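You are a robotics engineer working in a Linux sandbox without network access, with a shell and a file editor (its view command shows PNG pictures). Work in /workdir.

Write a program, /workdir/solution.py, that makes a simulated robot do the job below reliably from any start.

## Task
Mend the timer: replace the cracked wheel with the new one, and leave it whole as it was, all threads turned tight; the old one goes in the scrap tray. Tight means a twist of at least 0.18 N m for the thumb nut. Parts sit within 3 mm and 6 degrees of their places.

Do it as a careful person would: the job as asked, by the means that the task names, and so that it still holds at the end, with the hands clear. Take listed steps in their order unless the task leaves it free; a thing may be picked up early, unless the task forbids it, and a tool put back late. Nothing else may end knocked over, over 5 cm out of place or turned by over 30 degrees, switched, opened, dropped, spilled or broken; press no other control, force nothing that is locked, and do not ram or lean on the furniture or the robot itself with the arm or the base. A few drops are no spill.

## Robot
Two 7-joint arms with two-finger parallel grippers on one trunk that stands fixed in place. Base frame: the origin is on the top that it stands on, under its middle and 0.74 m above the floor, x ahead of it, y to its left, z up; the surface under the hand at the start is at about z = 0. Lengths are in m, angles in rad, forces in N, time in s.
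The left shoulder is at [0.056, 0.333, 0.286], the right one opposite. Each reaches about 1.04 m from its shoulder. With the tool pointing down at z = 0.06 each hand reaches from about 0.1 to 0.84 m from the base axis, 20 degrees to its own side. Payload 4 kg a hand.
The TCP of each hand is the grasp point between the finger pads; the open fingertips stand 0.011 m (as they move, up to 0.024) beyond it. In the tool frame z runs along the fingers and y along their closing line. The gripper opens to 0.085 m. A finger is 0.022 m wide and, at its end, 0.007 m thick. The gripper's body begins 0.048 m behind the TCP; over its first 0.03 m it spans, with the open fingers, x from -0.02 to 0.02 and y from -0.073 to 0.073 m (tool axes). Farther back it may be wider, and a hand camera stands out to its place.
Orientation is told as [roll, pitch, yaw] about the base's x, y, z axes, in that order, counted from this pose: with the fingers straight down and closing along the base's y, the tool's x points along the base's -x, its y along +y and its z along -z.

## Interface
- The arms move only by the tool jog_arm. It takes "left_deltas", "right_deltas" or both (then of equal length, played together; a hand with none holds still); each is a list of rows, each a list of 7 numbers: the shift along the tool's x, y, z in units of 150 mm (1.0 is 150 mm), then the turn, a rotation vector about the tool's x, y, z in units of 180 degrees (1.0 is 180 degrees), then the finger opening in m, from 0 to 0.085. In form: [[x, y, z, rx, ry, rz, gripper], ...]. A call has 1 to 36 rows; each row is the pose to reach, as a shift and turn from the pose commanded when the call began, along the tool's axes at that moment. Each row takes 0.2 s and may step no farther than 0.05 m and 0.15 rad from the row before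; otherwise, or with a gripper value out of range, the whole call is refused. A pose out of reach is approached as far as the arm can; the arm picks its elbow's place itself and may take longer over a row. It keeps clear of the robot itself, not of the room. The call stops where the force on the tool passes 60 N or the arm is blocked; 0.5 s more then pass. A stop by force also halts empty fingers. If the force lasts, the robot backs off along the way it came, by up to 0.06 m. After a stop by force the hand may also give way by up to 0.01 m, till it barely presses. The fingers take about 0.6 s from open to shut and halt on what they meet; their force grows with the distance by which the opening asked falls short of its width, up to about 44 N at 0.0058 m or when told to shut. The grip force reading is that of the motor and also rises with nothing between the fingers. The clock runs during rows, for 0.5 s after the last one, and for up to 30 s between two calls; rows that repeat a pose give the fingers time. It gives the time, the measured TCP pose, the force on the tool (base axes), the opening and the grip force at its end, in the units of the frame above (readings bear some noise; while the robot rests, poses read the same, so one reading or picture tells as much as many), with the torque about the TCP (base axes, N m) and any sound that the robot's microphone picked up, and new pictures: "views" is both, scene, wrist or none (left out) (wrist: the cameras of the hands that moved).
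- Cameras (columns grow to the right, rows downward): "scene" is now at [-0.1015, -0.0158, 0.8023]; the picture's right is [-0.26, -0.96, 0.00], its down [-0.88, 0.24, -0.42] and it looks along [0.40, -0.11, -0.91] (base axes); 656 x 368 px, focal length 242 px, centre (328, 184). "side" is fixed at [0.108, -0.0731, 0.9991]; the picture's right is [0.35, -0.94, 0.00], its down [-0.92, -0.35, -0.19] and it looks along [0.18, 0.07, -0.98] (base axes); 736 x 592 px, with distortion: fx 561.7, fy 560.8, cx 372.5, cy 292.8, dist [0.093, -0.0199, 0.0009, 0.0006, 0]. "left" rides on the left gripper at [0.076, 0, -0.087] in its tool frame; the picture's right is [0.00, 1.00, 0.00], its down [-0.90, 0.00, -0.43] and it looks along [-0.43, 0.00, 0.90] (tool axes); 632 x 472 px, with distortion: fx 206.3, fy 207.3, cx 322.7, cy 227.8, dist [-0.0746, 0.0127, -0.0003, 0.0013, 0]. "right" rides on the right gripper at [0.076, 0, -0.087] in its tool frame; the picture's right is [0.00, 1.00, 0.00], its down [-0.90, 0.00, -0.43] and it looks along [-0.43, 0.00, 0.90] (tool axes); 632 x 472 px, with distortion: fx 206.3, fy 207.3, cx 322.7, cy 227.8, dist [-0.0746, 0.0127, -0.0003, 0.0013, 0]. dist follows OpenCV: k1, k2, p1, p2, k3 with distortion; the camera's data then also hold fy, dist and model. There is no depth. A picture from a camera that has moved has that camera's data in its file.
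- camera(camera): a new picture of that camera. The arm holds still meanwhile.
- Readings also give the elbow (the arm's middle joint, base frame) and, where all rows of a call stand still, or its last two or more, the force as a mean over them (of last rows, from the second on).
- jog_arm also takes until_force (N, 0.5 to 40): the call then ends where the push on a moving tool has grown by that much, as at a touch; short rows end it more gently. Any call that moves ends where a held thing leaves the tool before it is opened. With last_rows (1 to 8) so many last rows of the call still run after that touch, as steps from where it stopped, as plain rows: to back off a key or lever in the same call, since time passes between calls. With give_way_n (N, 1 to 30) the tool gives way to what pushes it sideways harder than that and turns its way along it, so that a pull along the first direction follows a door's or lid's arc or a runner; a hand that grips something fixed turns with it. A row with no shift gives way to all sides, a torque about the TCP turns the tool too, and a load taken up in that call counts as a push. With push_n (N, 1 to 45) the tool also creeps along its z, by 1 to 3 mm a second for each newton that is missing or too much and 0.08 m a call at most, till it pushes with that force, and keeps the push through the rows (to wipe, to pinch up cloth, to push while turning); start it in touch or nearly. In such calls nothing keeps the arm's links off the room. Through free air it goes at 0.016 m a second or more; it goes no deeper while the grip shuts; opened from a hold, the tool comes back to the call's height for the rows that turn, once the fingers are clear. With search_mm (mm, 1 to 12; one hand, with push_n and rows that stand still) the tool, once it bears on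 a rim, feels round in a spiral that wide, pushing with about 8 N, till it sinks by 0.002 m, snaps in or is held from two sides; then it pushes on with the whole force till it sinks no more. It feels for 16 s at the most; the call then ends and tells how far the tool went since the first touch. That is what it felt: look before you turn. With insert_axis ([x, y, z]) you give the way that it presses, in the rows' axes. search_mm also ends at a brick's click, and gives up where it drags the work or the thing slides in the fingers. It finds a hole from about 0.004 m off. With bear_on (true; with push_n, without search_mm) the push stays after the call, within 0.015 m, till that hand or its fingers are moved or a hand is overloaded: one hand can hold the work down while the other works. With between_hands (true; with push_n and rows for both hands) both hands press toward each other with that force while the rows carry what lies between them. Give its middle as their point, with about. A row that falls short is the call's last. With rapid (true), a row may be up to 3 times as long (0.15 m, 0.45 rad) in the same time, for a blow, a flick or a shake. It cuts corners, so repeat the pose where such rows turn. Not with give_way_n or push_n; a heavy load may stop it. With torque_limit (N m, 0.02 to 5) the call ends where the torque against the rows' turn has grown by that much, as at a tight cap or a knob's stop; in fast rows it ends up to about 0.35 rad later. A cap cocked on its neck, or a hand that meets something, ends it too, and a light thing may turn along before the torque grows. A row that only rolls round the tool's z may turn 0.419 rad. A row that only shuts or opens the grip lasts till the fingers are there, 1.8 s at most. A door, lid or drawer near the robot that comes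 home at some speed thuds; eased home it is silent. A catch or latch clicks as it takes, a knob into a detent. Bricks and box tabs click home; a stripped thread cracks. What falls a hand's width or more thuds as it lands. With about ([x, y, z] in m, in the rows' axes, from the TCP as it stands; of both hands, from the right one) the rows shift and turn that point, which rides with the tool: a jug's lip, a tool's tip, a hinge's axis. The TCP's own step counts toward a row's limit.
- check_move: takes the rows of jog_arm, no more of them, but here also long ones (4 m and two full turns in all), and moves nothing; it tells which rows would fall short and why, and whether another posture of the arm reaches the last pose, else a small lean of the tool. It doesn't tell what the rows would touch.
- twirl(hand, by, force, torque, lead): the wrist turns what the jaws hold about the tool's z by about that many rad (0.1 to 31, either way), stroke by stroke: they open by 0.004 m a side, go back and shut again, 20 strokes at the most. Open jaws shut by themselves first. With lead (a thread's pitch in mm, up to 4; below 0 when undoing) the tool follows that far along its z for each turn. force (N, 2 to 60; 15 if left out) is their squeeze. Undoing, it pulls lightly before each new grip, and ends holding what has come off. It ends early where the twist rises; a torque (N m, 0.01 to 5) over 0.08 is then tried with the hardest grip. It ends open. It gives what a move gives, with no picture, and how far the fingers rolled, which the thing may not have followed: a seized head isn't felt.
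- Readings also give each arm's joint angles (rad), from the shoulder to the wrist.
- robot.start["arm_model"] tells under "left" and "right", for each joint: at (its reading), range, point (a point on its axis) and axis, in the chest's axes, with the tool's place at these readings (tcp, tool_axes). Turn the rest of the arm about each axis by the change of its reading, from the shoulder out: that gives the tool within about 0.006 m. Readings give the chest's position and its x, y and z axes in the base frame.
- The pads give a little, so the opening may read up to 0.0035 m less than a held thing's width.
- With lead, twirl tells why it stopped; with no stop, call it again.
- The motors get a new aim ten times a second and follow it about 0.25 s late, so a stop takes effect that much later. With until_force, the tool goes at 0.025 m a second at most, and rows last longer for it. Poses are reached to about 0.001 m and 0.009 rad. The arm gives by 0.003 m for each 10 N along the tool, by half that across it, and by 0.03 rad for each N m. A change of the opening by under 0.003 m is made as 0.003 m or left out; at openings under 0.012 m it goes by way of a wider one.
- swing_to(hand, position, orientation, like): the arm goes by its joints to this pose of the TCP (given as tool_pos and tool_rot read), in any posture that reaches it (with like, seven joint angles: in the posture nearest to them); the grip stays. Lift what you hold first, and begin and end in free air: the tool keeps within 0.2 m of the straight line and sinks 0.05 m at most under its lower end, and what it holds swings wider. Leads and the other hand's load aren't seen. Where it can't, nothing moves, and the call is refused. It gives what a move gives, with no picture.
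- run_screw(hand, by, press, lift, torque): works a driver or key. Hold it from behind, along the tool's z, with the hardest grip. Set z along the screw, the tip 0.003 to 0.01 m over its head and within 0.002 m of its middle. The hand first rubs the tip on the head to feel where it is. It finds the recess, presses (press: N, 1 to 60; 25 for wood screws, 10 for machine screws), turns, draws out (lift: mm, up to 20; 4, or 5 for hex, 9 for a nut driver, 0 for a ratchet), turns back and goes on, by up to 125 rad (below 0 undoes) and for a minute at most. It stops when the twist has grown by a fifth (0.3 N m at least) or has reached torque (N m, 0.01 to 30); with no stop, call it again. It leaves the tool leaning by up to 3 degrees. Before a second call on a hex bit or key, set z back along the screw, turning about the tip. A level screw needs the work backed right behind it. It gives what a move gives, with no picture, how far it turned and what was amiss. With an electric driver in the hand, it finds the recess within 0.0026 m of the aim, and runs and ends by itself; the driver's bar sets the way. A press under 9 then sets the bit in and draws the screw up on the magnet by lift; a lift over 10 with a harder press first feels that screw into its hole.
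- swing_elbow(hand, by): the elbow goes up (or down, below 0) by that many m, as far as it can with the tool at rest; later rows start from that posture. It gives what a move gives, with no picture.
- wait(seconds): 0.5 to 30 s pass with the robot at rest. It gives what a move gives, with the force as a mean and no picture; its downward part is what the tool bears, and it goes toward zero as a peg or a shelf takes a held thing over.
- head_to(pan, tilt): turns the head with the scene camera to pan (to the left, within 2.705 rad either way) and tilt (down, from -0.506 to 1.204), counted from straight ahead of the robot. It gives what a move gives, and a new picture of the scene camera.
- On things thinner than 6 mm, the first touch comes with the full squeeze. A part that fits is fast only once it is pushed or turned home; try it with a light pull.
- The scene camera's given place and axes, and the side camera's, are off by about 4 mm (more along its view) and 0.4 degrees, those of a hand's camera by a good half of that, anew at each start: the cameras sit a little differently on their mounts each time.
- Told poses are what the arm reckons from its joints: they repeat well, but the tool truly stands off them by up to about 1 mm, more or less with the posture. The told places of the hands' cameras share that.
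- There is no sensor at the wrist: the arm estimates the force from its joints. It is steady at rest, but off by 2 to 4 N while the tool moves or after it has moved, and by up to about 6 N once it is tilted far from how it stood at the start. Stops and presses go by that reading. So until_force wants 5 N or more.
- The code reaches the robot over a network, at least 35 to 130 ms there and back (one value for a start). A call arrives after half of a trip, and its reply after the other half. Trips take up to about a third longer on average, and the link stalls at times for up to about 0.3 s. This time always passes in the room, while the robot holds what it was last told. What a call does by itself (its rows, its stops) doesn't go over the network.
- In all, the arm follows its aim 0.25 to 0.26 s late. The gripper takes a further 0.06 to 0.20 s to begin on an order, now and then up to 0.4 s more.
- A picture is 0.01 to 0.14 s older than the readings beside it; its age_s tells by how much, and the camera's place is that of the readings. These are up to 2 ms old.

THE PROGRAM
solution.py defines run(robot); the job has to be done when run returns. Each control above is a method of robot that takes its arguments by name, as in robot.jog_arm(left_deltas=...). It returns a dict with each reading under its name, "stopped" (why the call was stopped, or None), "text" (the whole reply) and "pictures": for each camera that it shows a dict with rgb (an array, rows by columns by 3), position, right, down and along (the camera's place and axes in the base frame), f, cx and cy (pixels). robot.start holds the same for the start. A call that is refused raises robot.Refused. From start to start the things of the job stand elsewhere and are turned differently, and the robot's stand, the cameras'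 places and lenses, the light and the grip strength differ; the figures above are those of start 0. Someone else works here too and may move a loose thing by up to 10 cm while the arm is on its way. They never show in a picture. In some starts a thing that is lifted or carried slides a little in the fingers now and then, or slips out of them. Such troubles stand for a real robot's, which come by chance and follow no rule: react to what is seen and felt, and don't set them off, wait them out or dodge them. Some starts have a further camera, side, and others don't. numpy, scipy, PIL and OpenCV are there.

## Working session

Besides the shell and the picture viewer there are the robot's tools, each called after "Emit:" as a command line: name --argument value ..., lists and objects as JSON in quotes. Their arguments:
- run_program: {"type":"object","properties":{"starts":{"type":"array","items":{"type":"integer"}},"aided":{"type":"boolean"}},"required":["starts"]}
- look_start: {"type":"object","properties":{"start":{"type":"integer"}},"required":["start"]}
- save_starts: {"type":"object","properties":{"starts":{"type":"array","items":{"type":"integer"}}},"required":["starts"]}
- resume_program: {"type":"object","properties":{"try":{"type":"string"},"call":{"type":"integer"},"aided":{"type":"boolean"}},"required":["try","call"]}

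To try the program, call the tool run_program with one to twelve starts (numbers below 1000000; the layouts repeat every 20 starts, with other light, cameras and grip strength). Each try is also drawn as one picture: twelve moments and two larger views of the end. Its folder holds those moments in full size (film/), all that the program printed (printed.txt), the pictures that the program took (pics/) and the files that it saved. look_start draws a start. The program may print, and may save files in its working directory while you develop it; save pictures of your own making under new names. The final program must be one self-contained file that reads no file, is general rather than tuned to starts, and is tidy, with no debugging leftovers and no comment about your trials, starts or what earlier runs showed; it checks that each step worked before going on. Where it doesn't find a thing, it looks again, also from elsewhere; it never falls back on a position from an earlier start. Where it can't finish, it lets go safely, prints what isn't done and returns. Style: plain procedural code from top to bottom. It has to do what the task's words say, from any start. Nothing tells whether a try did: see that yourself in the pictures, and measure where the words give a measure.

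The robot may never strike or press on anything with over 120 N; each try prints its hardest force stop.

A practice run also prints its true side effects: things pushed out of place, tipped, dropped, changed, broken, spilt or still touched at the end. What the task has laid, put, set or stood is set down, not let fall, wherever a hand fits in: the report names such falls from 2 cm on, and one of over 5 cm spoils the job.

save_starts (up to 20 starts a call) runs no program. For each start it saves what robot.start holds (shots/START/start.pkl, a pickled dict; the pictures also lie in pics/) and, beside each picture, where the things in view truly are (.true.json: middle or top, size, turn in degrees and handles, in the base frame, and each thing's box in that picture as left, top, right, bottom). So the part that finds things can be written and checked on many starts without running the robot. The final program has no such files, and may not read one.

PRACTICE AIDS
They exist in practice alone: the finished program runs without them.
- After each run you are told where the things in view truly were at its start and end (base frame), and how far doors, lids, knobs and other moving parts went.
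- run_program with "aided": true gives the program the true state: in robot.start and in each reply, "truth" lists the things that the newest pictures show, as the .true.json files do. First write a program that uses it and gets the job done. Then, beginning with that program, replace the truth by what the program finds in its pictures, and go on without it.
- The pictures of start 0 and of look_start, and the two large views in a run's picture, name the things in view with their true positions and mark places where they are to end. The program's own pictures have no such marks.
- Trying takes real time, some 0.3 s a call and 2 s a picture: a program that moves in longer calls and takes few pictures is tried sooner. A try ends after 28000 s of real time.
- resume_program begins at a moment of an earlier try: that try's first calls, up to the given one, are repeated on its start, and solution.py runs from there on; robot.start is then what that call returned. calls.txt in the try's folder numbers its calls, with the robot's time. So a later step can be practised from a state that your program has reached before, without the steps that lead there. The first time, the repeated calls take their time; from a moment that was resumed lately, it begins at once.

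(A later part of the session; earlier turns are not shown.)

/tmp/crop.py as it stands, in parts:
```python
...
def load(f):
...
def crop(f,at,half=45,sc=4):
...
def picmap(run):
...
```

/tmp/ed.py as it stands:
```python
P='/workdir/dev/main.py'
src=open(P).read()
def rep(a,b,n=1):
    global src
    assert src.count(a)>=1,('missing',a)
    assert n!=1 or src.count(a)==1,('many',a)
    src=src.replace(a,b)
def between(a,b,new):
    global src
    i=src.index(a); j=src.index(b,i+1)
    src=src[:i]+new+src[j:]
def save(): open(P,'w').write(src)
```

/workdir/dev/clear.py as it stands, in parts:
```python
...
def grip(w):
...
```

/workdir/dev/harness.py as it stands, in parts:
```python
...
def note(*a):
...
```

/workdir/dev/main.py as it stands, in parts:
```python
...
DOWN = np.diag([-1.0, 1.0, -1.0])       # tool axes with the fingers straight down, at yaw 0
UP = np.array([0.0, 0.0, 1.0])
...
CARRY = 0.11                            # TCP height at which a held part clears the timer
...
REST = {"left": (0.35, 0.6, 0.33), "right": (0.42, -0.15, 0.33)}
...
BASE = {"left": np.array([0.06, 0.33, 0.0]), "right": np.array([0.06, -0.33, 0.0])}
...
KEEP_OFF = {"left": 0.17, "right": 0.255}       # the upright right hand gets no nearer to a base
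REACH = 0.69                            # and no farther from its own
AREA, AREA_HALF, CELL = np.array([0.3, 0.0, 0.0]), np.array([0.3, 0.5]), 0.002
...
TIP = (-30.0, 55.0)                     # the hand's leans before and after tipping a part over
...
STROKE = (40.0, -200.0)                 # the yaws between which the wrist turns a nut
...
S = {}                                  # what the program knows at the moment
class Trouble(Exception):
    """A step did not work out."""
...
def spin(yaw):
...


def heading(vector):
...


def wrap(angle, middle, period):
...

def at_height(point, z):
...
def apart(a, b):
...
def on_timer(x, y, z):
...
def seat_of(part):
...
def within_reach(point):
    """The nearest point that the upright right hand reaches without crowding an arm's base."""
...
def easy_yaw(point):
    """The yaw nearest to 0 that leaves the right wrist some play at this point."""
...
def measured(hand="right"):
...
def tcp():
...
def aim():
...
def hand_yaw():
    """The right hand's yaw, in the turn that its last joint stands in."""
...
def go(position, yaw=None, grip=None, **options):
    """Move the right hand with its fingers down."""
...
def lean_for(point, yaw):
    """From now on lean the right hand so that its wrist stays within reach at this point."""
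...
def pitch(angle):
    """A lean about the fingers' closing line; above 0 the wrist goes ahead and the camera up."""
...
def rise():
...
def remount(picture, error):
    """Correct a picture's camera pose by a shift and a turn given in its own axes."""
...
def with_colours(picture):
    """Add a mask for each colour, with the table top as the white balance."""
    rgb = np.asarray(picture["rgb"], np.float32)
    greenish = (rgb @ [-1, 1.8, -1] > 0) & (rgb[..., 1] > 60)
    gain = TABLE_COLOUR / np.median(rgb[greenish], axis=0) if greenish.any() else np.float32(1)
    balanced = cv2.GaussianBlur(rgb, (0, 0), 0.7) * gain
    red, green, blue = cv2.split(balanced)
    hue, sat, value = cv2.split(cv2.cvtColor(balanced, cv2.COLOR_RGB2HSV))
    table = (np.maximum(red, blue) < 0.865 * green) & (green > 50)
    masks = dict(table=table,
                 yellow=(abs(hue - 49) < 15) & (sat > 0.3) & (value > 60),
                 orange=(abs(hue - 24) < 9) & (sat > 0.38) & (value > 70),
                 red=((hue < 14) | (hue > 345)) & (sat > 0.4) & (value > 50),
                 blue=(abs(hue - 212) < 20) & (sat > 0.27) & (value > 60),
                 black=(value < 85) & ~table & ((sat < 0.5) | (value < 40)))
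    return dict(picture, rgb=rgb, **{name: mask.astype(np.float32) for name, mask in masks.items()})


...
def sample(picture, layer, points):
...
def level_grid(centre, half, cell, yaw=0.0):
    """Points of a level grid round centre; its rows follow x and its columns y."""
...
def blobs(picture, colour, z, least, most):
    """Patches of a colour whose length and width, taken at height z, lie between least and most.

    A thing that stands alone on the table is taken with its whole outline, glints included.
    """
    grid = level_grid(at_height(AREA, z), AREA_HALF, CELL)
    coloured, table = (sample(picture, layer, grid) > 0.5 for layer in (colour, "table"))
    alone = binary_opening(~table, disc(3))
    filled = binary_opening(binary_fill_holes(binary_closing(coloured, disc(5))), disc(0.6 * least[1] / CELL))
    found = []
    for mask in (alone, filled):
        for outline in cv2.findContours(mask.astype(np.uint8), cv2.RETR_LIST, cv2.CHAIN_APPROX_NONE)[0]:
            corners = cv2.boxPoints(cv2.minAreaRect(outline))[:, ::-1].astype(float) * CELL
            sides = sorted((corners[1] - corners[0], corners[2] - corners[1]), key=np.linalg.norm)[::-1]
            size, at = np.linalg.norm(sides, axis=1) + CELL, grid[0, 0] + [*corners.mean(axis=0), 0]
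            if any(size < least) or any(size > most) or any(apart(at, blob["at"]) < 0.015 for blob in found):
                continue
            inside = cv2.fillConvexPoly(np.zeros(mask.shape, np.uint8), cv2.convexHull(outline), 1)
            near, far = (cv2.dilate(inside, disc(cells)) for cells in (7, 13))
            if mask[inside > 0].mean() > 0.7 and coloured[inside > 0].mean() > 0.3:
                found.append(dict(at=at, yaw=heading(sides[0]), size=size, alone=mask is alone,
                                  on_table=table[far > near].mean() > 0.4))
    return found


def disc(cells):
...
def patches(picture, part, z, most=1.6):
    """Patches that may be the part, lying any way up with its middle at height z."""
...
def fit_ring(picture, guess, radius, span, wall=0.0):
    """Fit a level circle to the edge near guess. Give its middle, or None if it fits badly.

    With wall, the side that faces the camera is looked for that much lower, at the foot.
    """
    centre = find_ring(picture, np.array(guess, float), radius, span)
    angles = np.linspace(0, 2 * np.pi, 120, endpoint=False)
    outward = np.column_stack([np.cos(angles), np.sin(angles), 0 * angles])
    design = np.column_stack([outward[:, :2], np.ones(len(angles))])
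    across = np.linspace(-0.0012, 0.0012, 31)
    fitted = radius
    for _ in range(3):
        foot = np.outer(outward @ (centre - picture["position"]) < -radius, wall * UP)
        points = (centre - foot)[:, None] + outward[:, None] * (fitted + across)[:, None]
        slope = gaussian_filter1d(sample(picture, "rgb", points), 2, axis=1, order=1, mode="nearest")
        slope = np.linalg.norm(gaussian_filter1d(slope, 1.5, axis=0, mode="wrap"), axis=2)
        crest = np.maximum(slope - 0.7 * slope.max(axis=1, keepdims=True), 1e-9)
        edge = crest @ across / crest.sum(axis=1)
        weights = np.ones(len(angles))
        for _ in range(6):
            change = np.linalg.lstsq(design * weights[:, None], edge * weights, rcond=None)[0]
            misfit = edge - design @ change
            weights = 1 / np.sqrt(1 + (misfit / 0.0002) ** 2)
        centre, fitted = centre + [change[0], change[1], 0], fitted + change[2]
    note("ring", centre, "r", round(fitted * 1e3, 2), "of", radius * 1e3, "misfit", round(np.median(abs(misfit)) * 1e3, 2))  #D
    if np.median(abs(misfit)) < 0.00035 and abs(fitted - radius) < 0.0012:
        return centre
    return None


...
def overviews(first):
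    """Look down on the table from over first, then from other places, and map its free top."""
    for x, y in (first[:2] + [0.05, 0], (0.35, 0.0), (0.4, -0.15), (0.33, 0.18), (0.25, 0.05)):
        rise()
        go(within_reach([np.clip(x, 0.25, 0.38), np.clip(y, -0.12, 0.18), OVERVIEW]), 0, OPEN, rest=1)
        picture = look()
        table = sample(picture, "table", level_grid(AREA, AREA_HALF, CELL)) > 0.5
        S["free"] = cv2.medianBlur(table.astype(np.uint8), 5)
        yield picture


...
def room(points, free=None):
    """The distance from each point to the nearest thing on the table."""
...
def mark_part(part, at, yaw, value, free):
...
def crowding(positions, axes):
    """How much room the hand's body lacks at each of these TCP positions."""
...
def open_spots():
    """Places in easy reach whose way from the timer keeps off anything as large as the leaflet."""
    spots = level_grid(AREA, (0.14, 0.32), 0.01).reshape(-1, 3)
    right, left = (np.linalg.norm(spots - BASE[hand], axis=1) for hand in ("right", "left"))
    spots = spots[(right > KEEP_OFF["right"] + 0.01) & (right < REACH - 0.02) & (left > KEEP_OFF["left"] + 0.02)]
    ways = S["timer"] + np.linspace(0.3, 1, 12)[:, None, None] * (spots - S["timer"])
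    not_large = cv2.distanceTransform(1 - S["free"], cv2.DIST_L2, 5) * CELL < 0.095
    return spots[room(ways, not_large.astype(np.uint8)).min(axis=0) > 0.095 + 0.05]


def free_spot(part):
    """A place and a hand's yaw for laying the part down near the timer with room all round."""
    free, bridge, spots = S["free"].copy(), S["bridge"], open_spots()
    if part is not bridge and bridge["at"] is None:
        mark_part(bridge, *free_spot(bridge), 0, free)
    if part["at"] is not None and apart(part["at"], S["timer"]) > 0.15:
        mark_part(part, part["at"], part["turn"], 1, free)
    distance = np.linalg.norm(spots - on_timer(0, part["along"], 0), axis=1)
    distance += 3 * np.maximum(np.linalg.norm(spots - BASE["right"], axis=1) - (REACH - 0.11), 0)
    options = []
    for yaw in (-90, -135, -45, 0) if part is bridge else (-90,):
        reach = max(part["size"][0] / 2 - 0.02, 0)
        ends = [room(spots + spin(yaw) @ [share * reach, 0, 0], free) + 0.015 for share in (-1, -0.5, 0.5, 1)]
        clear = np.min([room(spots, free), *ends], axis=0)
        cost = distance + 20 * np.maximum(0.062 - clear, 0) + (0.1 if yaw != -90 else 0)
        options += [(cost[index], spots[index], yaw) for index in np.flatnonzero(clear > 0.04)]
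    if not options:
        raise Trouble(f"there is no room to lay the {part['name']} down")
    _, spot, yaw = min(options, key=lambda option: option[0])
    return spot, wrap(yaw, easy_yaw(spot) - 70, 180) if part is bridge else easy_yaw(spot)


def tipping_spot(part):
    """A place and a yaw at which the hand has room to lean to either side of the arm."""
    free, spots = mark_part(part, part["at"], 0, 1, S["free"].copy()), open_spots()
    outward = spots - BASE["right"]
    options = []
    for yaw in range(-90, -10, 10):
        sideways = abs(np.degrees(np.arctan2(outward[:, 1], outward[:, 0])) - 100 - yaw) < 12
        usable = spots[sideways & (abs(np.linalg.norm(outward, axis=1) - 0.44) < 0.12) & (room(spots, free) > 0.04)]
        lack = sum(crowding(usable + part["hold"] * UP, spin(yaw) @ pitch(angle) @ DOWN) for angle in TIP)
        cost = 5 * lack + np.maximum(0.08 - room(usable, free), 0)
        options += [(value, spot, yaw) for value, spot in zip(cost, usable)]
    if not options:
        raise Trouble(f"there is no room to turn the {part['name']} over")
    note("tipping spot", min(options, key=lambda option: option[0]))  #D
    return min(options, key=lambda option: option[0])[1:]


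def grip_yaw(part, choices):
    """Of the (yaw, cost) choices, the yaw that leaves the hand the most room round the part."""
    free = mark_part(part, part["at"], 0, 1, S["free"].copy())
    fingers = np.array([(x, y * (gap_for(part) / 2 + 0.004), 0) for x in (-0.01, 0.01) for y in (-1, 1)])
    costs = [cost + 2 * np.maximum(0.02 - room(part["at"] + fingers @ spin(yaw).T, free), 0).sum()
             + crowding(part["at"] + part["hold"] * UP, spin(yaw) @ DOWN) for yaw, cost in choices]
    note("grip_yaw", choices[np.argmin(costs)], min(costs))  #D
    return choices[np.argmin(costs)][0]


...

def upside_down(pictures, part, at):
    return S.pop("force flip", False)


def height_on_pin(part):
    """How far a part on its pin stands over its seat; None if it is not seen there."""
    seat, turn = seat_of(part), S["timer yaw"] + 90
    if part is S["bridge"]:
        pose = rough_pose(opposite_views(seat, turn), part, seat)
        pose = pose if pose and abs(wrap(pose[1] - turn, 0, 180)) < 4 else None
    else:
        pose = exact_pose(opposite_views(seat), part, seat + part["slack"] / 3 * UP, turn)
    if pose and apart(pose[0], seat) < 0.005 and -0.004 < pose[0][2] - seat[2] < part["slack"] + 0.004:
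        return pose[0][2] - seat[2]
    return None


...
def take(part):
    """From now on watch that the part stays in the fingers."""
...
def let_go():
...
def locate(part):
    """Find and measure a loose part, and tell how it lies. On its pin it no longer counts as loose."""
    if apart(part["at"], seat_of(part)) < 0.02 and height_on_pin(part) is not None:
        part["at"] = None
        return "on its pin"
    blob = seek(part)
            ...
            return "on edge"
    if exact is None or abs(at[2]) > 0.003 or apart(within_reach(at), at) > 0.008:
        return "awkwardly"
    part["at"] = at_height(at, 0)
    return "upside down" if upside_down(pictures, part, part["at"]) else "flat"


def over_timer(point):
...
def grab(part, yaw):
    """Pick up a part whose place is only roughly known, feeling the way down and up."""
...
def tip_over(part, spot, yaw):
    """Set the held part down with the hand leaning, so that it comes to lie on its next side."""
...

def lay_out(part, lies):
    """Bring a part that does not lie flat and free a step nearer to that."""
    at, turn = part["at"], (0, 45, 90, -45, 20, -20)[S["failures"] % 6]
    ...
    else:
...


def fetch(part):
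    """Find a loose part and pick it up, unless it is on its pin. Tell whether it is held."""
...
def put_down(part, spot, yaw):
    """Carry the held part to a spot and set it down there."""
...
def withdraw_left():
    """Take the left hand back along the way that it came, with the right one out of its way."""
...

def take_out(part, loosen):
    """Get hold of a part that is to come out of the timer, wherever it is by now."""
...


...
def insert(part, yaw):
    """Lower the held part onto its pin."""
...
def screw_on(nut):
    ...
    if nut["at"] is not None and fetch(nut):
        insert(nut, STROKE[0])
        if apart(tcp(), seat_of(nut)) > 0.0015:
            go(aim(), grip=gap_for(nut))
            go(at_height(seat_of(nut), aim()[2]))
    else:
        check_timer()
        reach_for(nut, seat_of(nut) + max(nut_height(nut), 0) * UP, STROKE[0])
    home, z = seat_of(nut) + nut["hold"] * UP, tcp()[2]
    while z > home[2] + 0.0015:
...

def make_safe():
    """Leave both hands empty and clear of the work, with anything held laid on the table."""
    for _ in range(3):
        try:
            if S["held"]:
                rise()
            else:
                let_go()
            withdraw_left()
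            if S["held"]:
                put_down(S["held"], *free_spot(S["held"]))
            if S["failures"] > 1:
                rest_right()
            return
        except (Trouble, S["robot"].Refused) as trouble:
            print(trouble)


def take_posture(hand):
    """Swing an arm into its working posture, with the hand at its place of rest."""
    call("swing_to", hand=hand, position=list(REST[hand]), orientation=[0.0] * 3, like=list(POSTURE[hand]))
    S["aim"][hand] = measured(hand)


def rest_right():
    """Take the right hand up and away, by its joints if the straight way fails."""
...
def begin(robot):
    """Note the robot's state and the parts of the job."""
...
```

```bash
cd /workdir; cat > /tmp/a.py <<'E'
exec(open('/tmp/crop.py').read())
m=picmap('016_start16')
print(sorted(m))
ims=[]
ks=[k for k in sorted(m) if load(m[k])['position'][2]>0.35]
print(ks)
for k in (ks[1],175,191,206,210):
    p=M.with_colours(load(m[k]))
    g=M.level_grid(M.AREA,M.AREA_HALF,M.CELL)
    rgb=M.sample(p,'rgb',g); free=cv2.medianBlur((M.sample(p,'table',g)>0.5).astype(np.uint8),5)
    large=cv2.distanceTransform(1-free,cv2.DIST_L2,5)*M.CELL>=0.095
    a=np.clip(rgb,0,255).astype(np.uint8)[...,::-1].copy(); b=np.dstack([free*255]*3); b[large]=(0,0,255)
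    ims.append(np.vstack([a[::-1,::-1],b[::-1,::-1]]))
cv2.imwrite('v/a.png',cv2.resize(np.hstack(ims[:4]),None,fx=0.8,fy=0.8))
E
python /tmp/a.py
```

```text
[7, 10, 12, 14, 16, 18, 20, 22, 24, 26, 62, 64, 96, 98, 100, 103, 106, 122, 124, 127, 130, 159, 161, 164, 167, 175, 177, 180, 183, 191, 193, 196, 198, 206, 208, 210, 212, 214, 228, 230, 232, 234, 236, 250, 252, 254, 256, 258, 272, 274, 276, 278, 280, 294, 296, 299, 302, 330, 332, 335, 338, 354, 356, 359, 362, 364, 367, 373, 375, 378, 380, 396, 398, 401, 404, 432, 434, 437, 440, 456, 458, 461, 464, 478, 480, 483, 486, 494, 496, 499, 502, 519, 521, 524, 526, 542, 544, 547, 549, 565, 567, 570, 572, 588, 590, 593, 595, 611, 613, 616, 618, 634, 636, 639, 641, 660, 662, 665, 668, 682, 684, 687, 690, 704, 706, 709, 712, 726, 728, 731, 734, 748, 750, 753, 756, 772, 774, 777, 780, 790, 820, 822, 825, 854, 856, 859, 888, 890, 893, 922, 924, 927, 956, 958, 961, 990, 992, 995]
[7, 20, 22, 24, 62, 96, 98, 122, 159, 175, 191, 206, 208, 210, 212, 214, 228, 230, 232, 234, 236, 250, 252, 254, 256, 258, 272, 274, 276, 278, 280, 294, 330, 354, 362, 373, 396, 432, 456, 478, 494, 519, 542, 565, 588, 611, 634, 660, 682, 704, 726, 748, 772]
```

View /workdir/v/a.png

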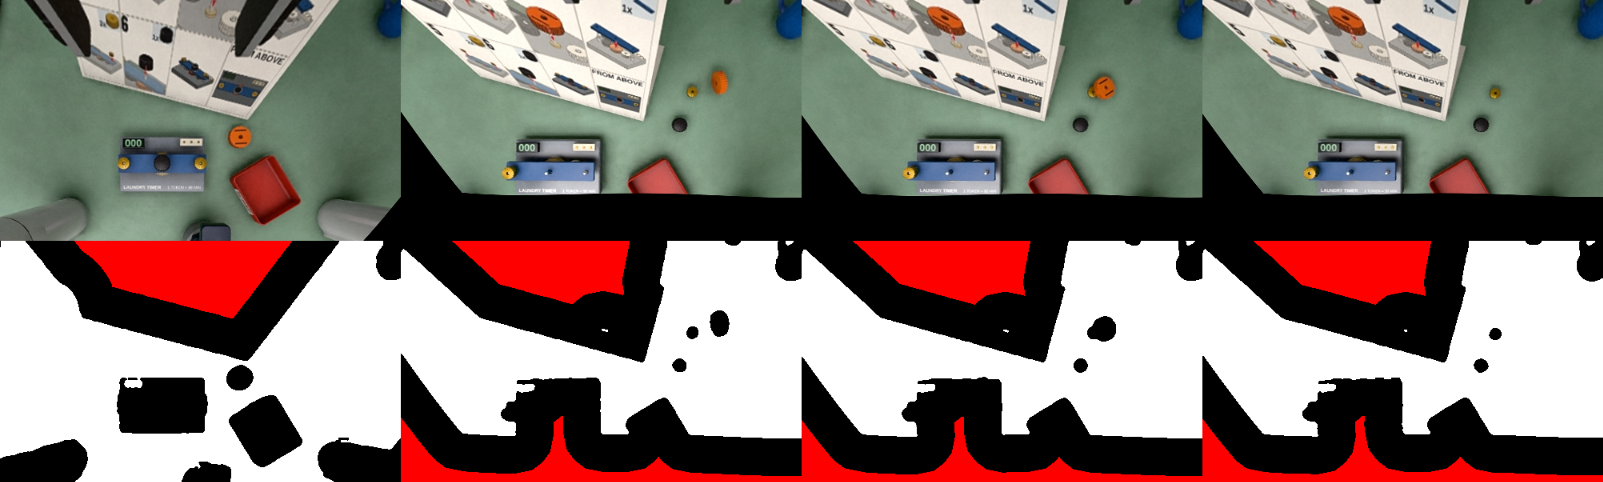

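```bash
cd /workdir; cat > /tmp/a.py <<'E'
exec(open('/tmp/crop.py').read())
rows=[]
for run,ks,at in (('016_start12',(243,245,248,264,267),(0.366,-0.218,0.011)),('016_start16',(354,356,359,375,378),(0.215,-0.049,0.011))):
    m=picmap(run)
    rows.append([crop(m[n],at,35,4) for n in ks])
    for n in ks:
        p=M.with_colours(load(m[n])); g=M.level_grid(np.array(at)+[0,0,0.01],(0.012,0.012),0.001)
        print(run,n,np.median(M.sample(p,'rgb',g).reshape(-1,3),axis=0),M.sample(p,'black',g).mean(),M.sample(p,'table',g).mean(),[(b['at'].round(3),b['size'].round(3),b['alone']) for b in M.patches(p,M.KNOB,0.01,2.0) if M.apart(b['at'],at)<0.06])
cv2.imwrite('v/a.png',np.vstack([np.hstack(r) for r in rows]))
E
python /tmp/a.py
```

```text
016_start12 243 [38.28138  33.680298 32.014526] 0.9260866 0.07391338 [(array([ 0.368, -0.225,  0.01 ]), array([0.036, 0.035]), True)]
016_start12 245 [30.808994 26.215004 26.082466] 0.9693305 0.030669544 [(array([ 0.369, -0.223,  0.01 ]), array([0.039, 0.039]), True)]
016_start12 248 [108.14047 102.32173 101.98543] 0.204684 0.0005838291 []
016_start12 264 [36.182003 31.394365 30.900948] 0.96018225 0.03981771 [(array([ 0.371, -0.221,  0.01 ]), array([0.04 , 0.036]), True)]
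016_start12 267 [82.12771  76.753075 76.31864 ] 0.64976525 0.0017130102 [(array([ 0.363, -0.219,  0.01 ]), array([0.046, 0.039]), True)]
016_start16 354 [54.50502  50.5885   50.535492] 0.96752393 0.028028704 [(array([ 0.213, -0.054,  0.01 ]), array([0.038, 0.036]), True)]
016_start16 356 [24.637108 19.753052 20.338385] 0.9923836 0.0076164864 [(array([ 0.22 , -0.052,  0.01 ]), array([0.039, 0.039]), True), (array([0.204, 0.004, 0.01 ]), array([0.046, 0.022]), False)]
016_start16 359 [89.50394 86.76875 87.39957] 0.21101262 0.0011050077 []
016_start16 375 [24.593094 19.66019  19.768429] 0.998579 0.0014209882 [(array([ 0.22 , -0.047,  0.01 ]), array([0.04 , 0.038]), True)]
016_start16 378 [50.89744  47.582466 48.050568] 0.9968707 0.0031951587 [(array([ 0.211, -0.053,  0.01 ]), array([0.042, 0.04 ]), True)]
```

View /workdir/v/a.png

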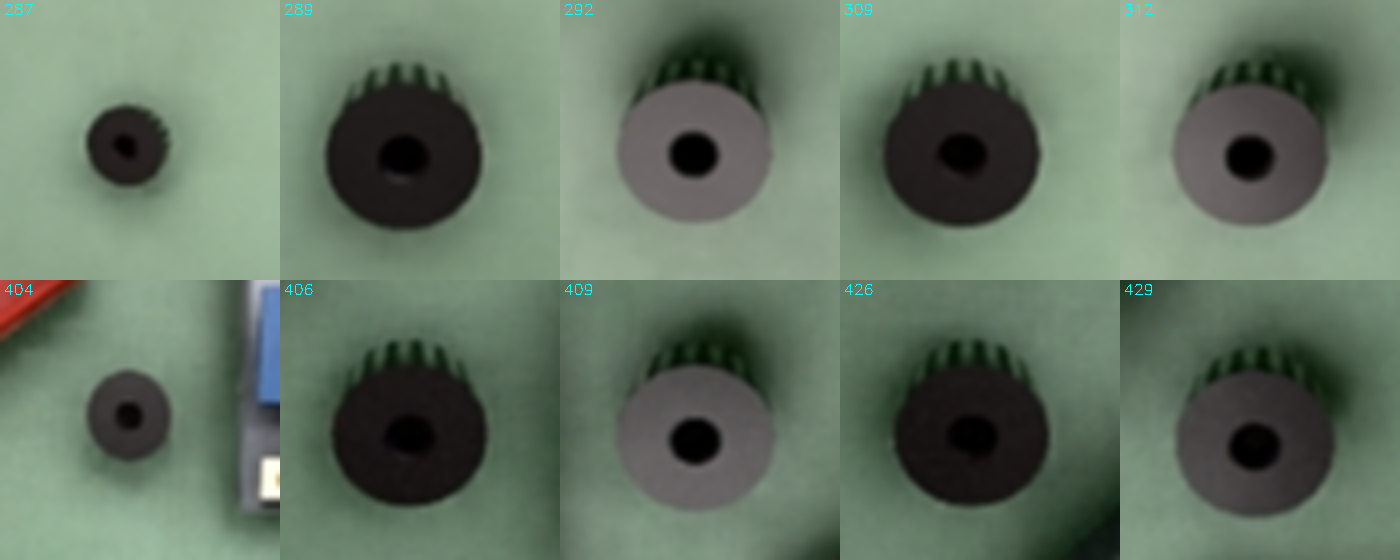

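```bash
cd /workdir; grep -h "lowered.* nut\|searched.* nut" runs/01[2-5]*/log.txt | tr -d '[]' | awk '{print $1,$NF}' | sort | uniq -c | sort -k2,2 -k3,3n | awk '{printf "%s:%s×%s  ",substr($2,1,1),$3,$1}'; cat > dev/t_stuck.py <<'E'
def _run(robot):
    begin(robot)
    S["grip"]["right"] = 0.0545
    p, ax = measured()
    yaw = hand_yaw()
    print(p, yaw)
    def chk(name, pos, axes):
        shift = ax.T @ (pos - p); turn = Rotation.from_matrix(ax.T @ axes).as_rotvec()
        rows = [[*(shift * s / 0.15), *(turn * s / np.pi), 0.0545] for s in np.arange(1, 7) / 6]
        print(name, robot.check_move(right_deltas=np.array(rows).tolist())["text"][:150].replace("\n", " "))
    up = p + 0.07 * UP
    chk("up", up, ax)
    chk("up straight", up, spin(yaw) @ DOWN)
    chk("straight", p, spin(yaw) @ DOWN)
    chk("up +x", up + [0.03, 0, 0], ax)
    chk("+x", p + [0.03, 0, 0], ax)
    chk("up +x straight", up + [0.03, 0, 0], spin(yaw) @ DOWN)
    r = robot.swing_elbow(hand="right", by=0.05); print(r["text"][-200:])
    chk("up", up, ax)
E
dev/build dev/t_stuck.py
```

```text
l:5.4×1  l:5.5×2  l:5.6×1  l:5.7×4  l:5.8×5  l:5.9×4  l:6.×6  l:6.1×2  l:6.2×2  l:6.3×2  l:6.4×3  l:6.5×2  l:6.7×1  l:6.9×1  l:8.8×1  l:9.2×1  l:9.3×1  l:9.8×1  s:4.9×1  s:5.6×1  s:5.7×1  s:5.9×1  1315 solution.py
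```

Emit:
resume_program --try "016_start5" --call 209

```text
start 5: the program ran to its end; ended at 412 s after 8 calls; force stops 0; side effects: none; picture: runs/017_start5/film.png
truly, at the start (base frame, m): timer bridge middle [0.24, 0.05, 0.05], turned -90.0 degrees; ratchet gear middle [0.24, 0.095, 0.037], turned -90.0 degrees; new wheel middle [0.111, -0.076, 0.007], turned 106.0 degrees; timer gear middle [0.24, 0.003, 0.037], turned -90.0 degrees; thumb nut middle [0.24, 0.13, 0.061], turned -90.0 degrees; thumb nut middle [0.24, -0.03, 0.061], turned -90.0 degrees; winding knob middle [0.24, 0.05, 0.066], turned -90.0 degrees; cracked wheel middle [0.24, 0.05, 0.037], turned -90.0 degrees; meter scrap top [0.324, -0.177, 0.004], turned -155.0 degrees; leaflet middle [0.558, 0.026, 0.133], turned -83.0 degrees; scrap tray middle [0.324, -0.177, 0.015], turned -155.0 degrees; porch mug middle [0.6, -0.5, 0.048], turned 50.0 degrees; token timer chassis middle [0.24, 0.05, 0.034], turned -90.0 degrees; repairs book middle [0.6, 0.57, 0.007], turned -10.0 degrees
truly, at the end (base frame, m): 
[0.1822 0.1924 0.0411] -19.828617824174046
up right hand would fall short: row 3, 4, 5, 6 (row 3: the arm would meet the other arm; short by 0.007 m and 0.0 rad; no clear posture reaches the last 
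up straight every row is in reach
straight every row is in reach
up +x every row is in reach
+x every row is in reach
up +x straight every row is in reach
]
right hand out of reach, approached as far as the arm can: row 1
chest position: [0.0001, -0.0002, 0.2858]
chest axes: [[1.0, 0.0, 0.0], [0.0, 1.0, 0.0], [0.0, 0.0, 1.0]]
head pan, tilt: [0.0, 1.15]
up right hand would fall short: row 3, 4, 5, 6 (row 3: the arm would meet the other arm; short by 0.007 m and 0.0 rad; no clear posture reaches the last
```

```bash
cd /workdir; cp dev/main.py dev/main_v3.py; cat > /tmp/e.py <<'E'
exec(open('/tmp/ed.py').read())
# dull mask
rep('''                 black=(value < 85) & ~table & ((sat < 0.5) | (value < 40)))
''','''                 black=(value < 85) & ~table & ((sat < 0.5) | (value < 40)),
                 grey=(value < 150) & ~table & (sat < 0.2))
''')
rep('''    alone = binary_opening(~table, disc(3))
    filled = binary_opening(binary_fill_holes(binary_closing(coloured, disc(5))), disc(0.6 * least[1] / CELL))
''','''    alone = binary_opening(~table, disc(3))
    filled = binary_opening(binary_fill_holes(binary_closing(coloured, disc(5))), disc(0.6 * least[1] / CELL))
    if colour == "black":
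        coloured |= sample(picture, "grey", grid) > 0.5
''')
# overview map
rep('''        table = sample(picture, "table", level_grid(AREA, AREA_HALF, CELL)) > 0.5
        S["free"] = cv2.medianBlur(table.astype(np.uint8), 5)
''','''        grid = level_grid(AREA, AREA_HALF, CELL)
        table = cv2.medianBlur((sample(picture, "table", grid) > 0.5).astype(np.uint8), 5)
        S["free"] = np.where(sample(picture, "in view", grid) > 0.99, table, S.get("free", table))
''')
rep('''    masks = dict(table=table,
''','''    masks = dict(table=table, view=np.ones_like(table),
''')
rep('"in view"','"view"')
rep('''    return spots[room(ways, not_large.astype(np.uint8)).min(axis=0) > 0.095 + 0.05]
''','''    clear = room(ways, not_large.astype(np.uint8)).min(axis=0)
    return spots[clear >= min(0.095 + 0.05, np.percentile(clear, 80))]
''')
between('def free_spot(part):','def tipping_spot','''def free_spot(part):
    """A place and a hand's yaw for laying the part down near the timer with room all round."""
    free, bridge, spots = S["free"].copy(), S["bridge"], open_spots()
    if part is not bridge and bridge["at"] is None:
        mark_part(bridge, *free_spot(bridge), 0, free)
    if part["at"] is not None and not over_timer(part["at"]):
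        mark_part(part, part["at"], part["turn"], 1, free)
    distance = np.linalg.norm(spots - on_timer(0, part["along"], 0), axis=1)
    distance += 3 * np.maximum(np.linalg.norm(spots - BASE["right"], axis=1) - (REACH - 0.11), 0)
    options = []
    for yaw in (-90, -135, -45, 0) if part is bridge else (-90,):
        reach = max(part["size"][0] / 2 - 0.02, 0)
        ends = [room(spots + spin(yaw) @ [share * reach, 0, 0], free) + 0.015 for share in (-1, -0.5, 0.5, 1)]
        clear = np.min([room(spots, free), *ends], axis=0)
        cost = distance + 20 * np.maximum(0.062 - clear, 0) + 10 * (clear < 0.04) + 0.1 * (yaw != -90)
        options.append((cost.min(), spots[cost.argmin()], yaw))
    _, spot, yaw = min(options, key=lambda option: option[0])
    return spot, wrap(yaw, easy_yaw(spot) - 70, 180) if part is bridge else easy_yaw(spot)


''')
between('def tipping_spot(part):','def grip_yaw','''def tipping_spot(part):
    """A place and a yaw at which the hand has room to lean to either side of the arm."""
    free, spots = mark_part(part, part["at"], 0, 1, S["free"].copy()), open_spots()
    outward, clear = spots - BASE["right"], room(spots, free)
    radius, bearing = np.linalg.norm(outward, axis=1), np.degrees(np.arctan2(outward[:, 1], outward[:, 0]))
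    options = []
    for yaw in range(-90, -10, 10):
        lack = sum(crowding(spots + part["hold"] * UP, spin(yaw) @ pitch(angle) @ DOWN) for angle in TIP)
        wrists = spots + spin(yaw) @ pitch(TIP[0]) @ (0.25 * UP)
        unfit = ((abs(bearing - 100 - yaw) > 12) | (abs(radius - 0.44) > 0.12) | (clear < 0.04)
                 | (wrists[:, 0] < 0.15) & (wrists[:, 1] > 0))
        cost = 5 * lack + np.maximum(0.08 - clear, 0) + 100 * unfit
        options.append((cost.min(), spots[cost.argmin()], yaw))
    cost, spot, yaw = min(options, key=lambda option: option[0])
    note("tipping spot", cost, spot, yaw)  #D
    if cost > 100:
        raise Trouble(f"there is no room to turn the {part['name']} over")
    return spot, yaw


''')
between('def upside_down(','def height_on_pin','''def dark_share(pictures, part, inner, outer):
    """The share of a ring on the part's upper face that is much darker than that face."""
    top, half = part["at"] + part["height"] * UP, 0.4 * part["size"][1]
    grid = level_grid(top, (half, half), 0.0005)
    radius = np.linalg.norm(grid - top, axis=2)
    reds = [sample(picture, "rgb", grid)[..., 0] for picture in pictures]
    return max(np.mean(red[(radius >= inner) & (radius < outer)] < 0.6 * np.median(red[radius < half]) - 3)
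               for red in reds)


def upside_down(pictures, part):
    """Upside down, the knob shows its bore, and the new wheel does not show its two lines."""
    if S.pop("force flip", False): return True  #D
    note("dark", part["name"], dark_share(pictures, part, 0.0, 0.004), dark_share(pictures, part, 0.009, 0.02) if part["size"][1] > 0.05 else "")  #D
    if part["colour"] == "black":
        return dark_share(pictures, part, 0.0, 0.004) > 0.5
    return part["colour"] == "orange" and dark_share(pictures, part, 0.009, 0.02) < 0.02


''')
rep('''    if exact is None or abs(at[2]) > 0.003 or apart(within_reach(at), at) > 0.008:
        return "awkwardly"
    part["at"] = at_height(at, 0)
    return "upside down" if upside_down(pictures, part, part["at"]) else "flat"
''','''    if exact is None or abs(at[2]) > 0.006 or apart(within_reach(at), at) > 0.008:
        return "awkwardly"
    part["at"] = at_height(at, 0)
    return "upside down" if upside_down(pictures, part) else "flat" if at[2] < 0.003 else "awkwardly"
''')
between('def lay_out(part, lies):','def fetch(','''def stand_on_edge(part):
    """Tip the held part onto its edge: the first half of turning it over."""
    spot, yaw = tipping_spot(part)
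    put_down(part, spot, yaw)
    S["lean"] = pitch(TIP[0])
    grab(part, yaw)
    tip_over(part, spot, yaw)


def lay_out(part, lies, way):
    """Bring a part that does not lie flat and free a step nearer to that; way varies the grip."""
    at, turn = part["at"], (0, 45, 90, -45, 20, -20)[way % 6]
    if part is S["bridge"]:
        yaw = wrap(part["turn"], easy_yaw(at) - 70, 180)
    elif lies == "on edge":
        yaw = wrap(part["turn"] + 90 * (way % 3 == 2), -70, 180)
    elif apart(within_reach(at), at) > 0.008:
        base = BASE["left"] if apart(at, BASE["left"]) < KEEP_OFF["left"] else BASE["right"]
        yaw = max(wrap(heading(base - at), -150, 360), -230)
    elif over_timer(at):
        yaw = S["timer yaw"] - 90 + turn
    else:
        yaw = grip_yaw(part, [(easy_yaw(at) - more, abs(more - 90 - turn) / 5000) for more in range(0, 181, 15)])
    lean_for(at, yaw)
    grab(part, yaw)
    if lies == "upside down":
        stand_on_edge(part)
    elif lies == "on edge" and S["now"]["right_width"] > 0.85 * part["size"][1]:
        tip_over(part, *tipping_spot(part))
    else:
        put_down(part, *free_spot(part))


''')
rep('''    for _ in range(6):
        lies = locate(part)''','''    for way in (S["failures"], 0, 0, 0, 0, 0):
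        lies = locate(part)''')
rep('lay_out(part, lies)\n','lay_out(part, lies, way)\n')
rep('''        insert(nut, STROKE[0])
''','''        insert(nut, STROKE[0])
        if tcp()[2] < nut["seat"] + nut["hold"] + 0.0025:
            nut["at"] = seat_of(nut)
            take(nut)
            rise()
            stand_on_edge(nut)
            raise Trouble(f"the {nut['name']} slid down over the thread, as it does upside down")
''')
rep('''    free_spot(part)
    take_out''','''    take_out''')
between('def make_safe():','def take_posture','''def make_safe():
    """Leave both hands empty and clear of the work, with anything held laid on the table."""
    for attempt in range(4):
        try:
            if attempt:
                S["lean"] = np.eye(3)
            if attempt > 1 and aim()[2] < CARRY - 0.001:
                go(aim() + 0.03 * UP + 0.05 * at_height(REST["right"] - aim(), 0), step=0.005)
            if S["held"]:
                rise()
            else:
                let_go()
            withdraw_left()
            if S["held"]:
                S["lean"] = np.eye(3)
                put_down(S["held"], *free_spot(S["held"]))
            if S["failures"] > 1:
                rest_right()
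            return
        except (Trouble, S["robot"].Refused) as trouble:
            print(trouble)


''')
save()
E
python /tmp/e.py; dev/build; cat > /tmp/a.py <<'E'
exec(open('/tmp/crop.py').read())
M.note=lambda *a:None
import os
out={}
for run in sorted(os.listdir('runs')):
    if run[:3] not in ('014','015','016'): continue
    m=picmap(run); cams=[]; L=open(f'runs/{run}/log.txt').read().split('\n')
    for i,l in enumerate(L):
        if re.match(r'#\d+ camera',l): cams.append(int(re.match(r'#(\d+)',l)[1]))
        g=re.match(r'\s+measured (knob|new wheel) \[(.*)\]',l)
        if g:
            at=np.array(g[2].split(),float)
            if at[2]>0.02: continue
            mount=np.array(re.search(r'calibrated \d+ \[(.*)\]','\n'.join(L))[1].split(),float)[3:]/1000
            pics=[M.with_colours(M.remount(load(m[c]),mount)) for c in cams[-2:]]
            part=dict(M.KNOB if g[1]=='knob' else M.WHEEL,at=M.at_height(at,0))
            v=M.dark_share(pics,part,0,0.004) if g[1]=='knob' else M.dark_share(pics,part,0.009,0.02)
            out.setdefault(g[1],[]).append(f'{run[:3]}/{run[9:]}:{v:.2f}')
for k in out: print(k,' '.join(out[k]))
E
python /tmp/a.py
```

```text
1332 solution.py
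new wheel 014/12:0.13 014/14:0.15 014/16:0.15 014/17:0.13 014/19:0.13 014/5:0.12 014/6:0.07 014/8:0.14 014/8:0.14 014/9:0.15 015/10:0.15 015/13:0.11 015/13:0.12 015/14:0.15 015/15:0.12 015/17:0.13 015/18:0.12 015/19:0.13 015/4:0.14 015/4:0.14 015/5:0.13 015/7:0.14 015/8:0.14 015/8:0.14 016/12:0.14 016/12:0.00 016/16:0.15 016/2:0.13 016/2:0.00 016/5:0.13 016/5:0.00
knob 014/12:0.00 014/16:0.00 014/6:0.00 014/9:0.00 015/10:0.00 015/13:0.00 015/13:0.00 015/15:0.00 015/15:0.00 015/18:0.00 015/19:0.00 015/4:0.00 015/5:0.00 015/7:0.01 015/7:0.00 015/7:0.00 015/7:0.00 015/8:0.00 016/12:0.00 016/12:1.00 016/16:0.00 016/16:1.00 016/2:0.00 016/2:1.00 016/5:0.00
```

```bash
cd /workdir; cat > dev/t_chaos.py <<'E'
_job = _run
_go, _ud = go, upside_down
C = {}
def go(position, yaw=None, grip=None, **options):
    part = S["held"]
    if part and C["drops"].get(part["name"]) and apart(position, aim()) > 0.04 and not options.get("until_force") and C["rng"].random() < 0.45:
        C["drops"][part["name"]] -= 1
        share = C["rng"].random()
        y = hand_yaw() if yaw is None else yaw
        _go(aim() + share * (np.array(position) - aim()), hand_yaw() + share * (y - hand_yaw()))
        note("FORCED DROP", part["name"], tcp())
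        print("forced drop", part["name"])
        S["robot"].jog_arm(right_deltas=[[0, 0, 0, 0, 0, 0, min(S["width"] + 0.008, 0.085)]])
        return _go(position, yaw, 0.0, **options)
    return _go(position, yaw, grip, **options)
def upside_down(pictures, part):
    if part["name"] == C["flip"]:
        C["flip"] = None; note("FORCED FLIP"); print("forced flip", part["name"]); return True
    return _ud(pictures, part)
def _run(robot):
    C["rng"] = rng = np.random.default_rng(int(np.asarray(robot.start["pictures"]["right"]["rgb"]).sum()))
    C["flip"] = rng.choice(["knob", "left nut", "right nut", "new wheel", "none", "none"])
    C["drops"] = {n: 1 for n in rng.choice(["knob", "left nut", "right nut", "new wheel", "bridge", "cracked wheel"], 3, replace=False)}
    _job(robot)
E
dev/build dev/t_chaos.py
```

```text
1356 solution.py
```

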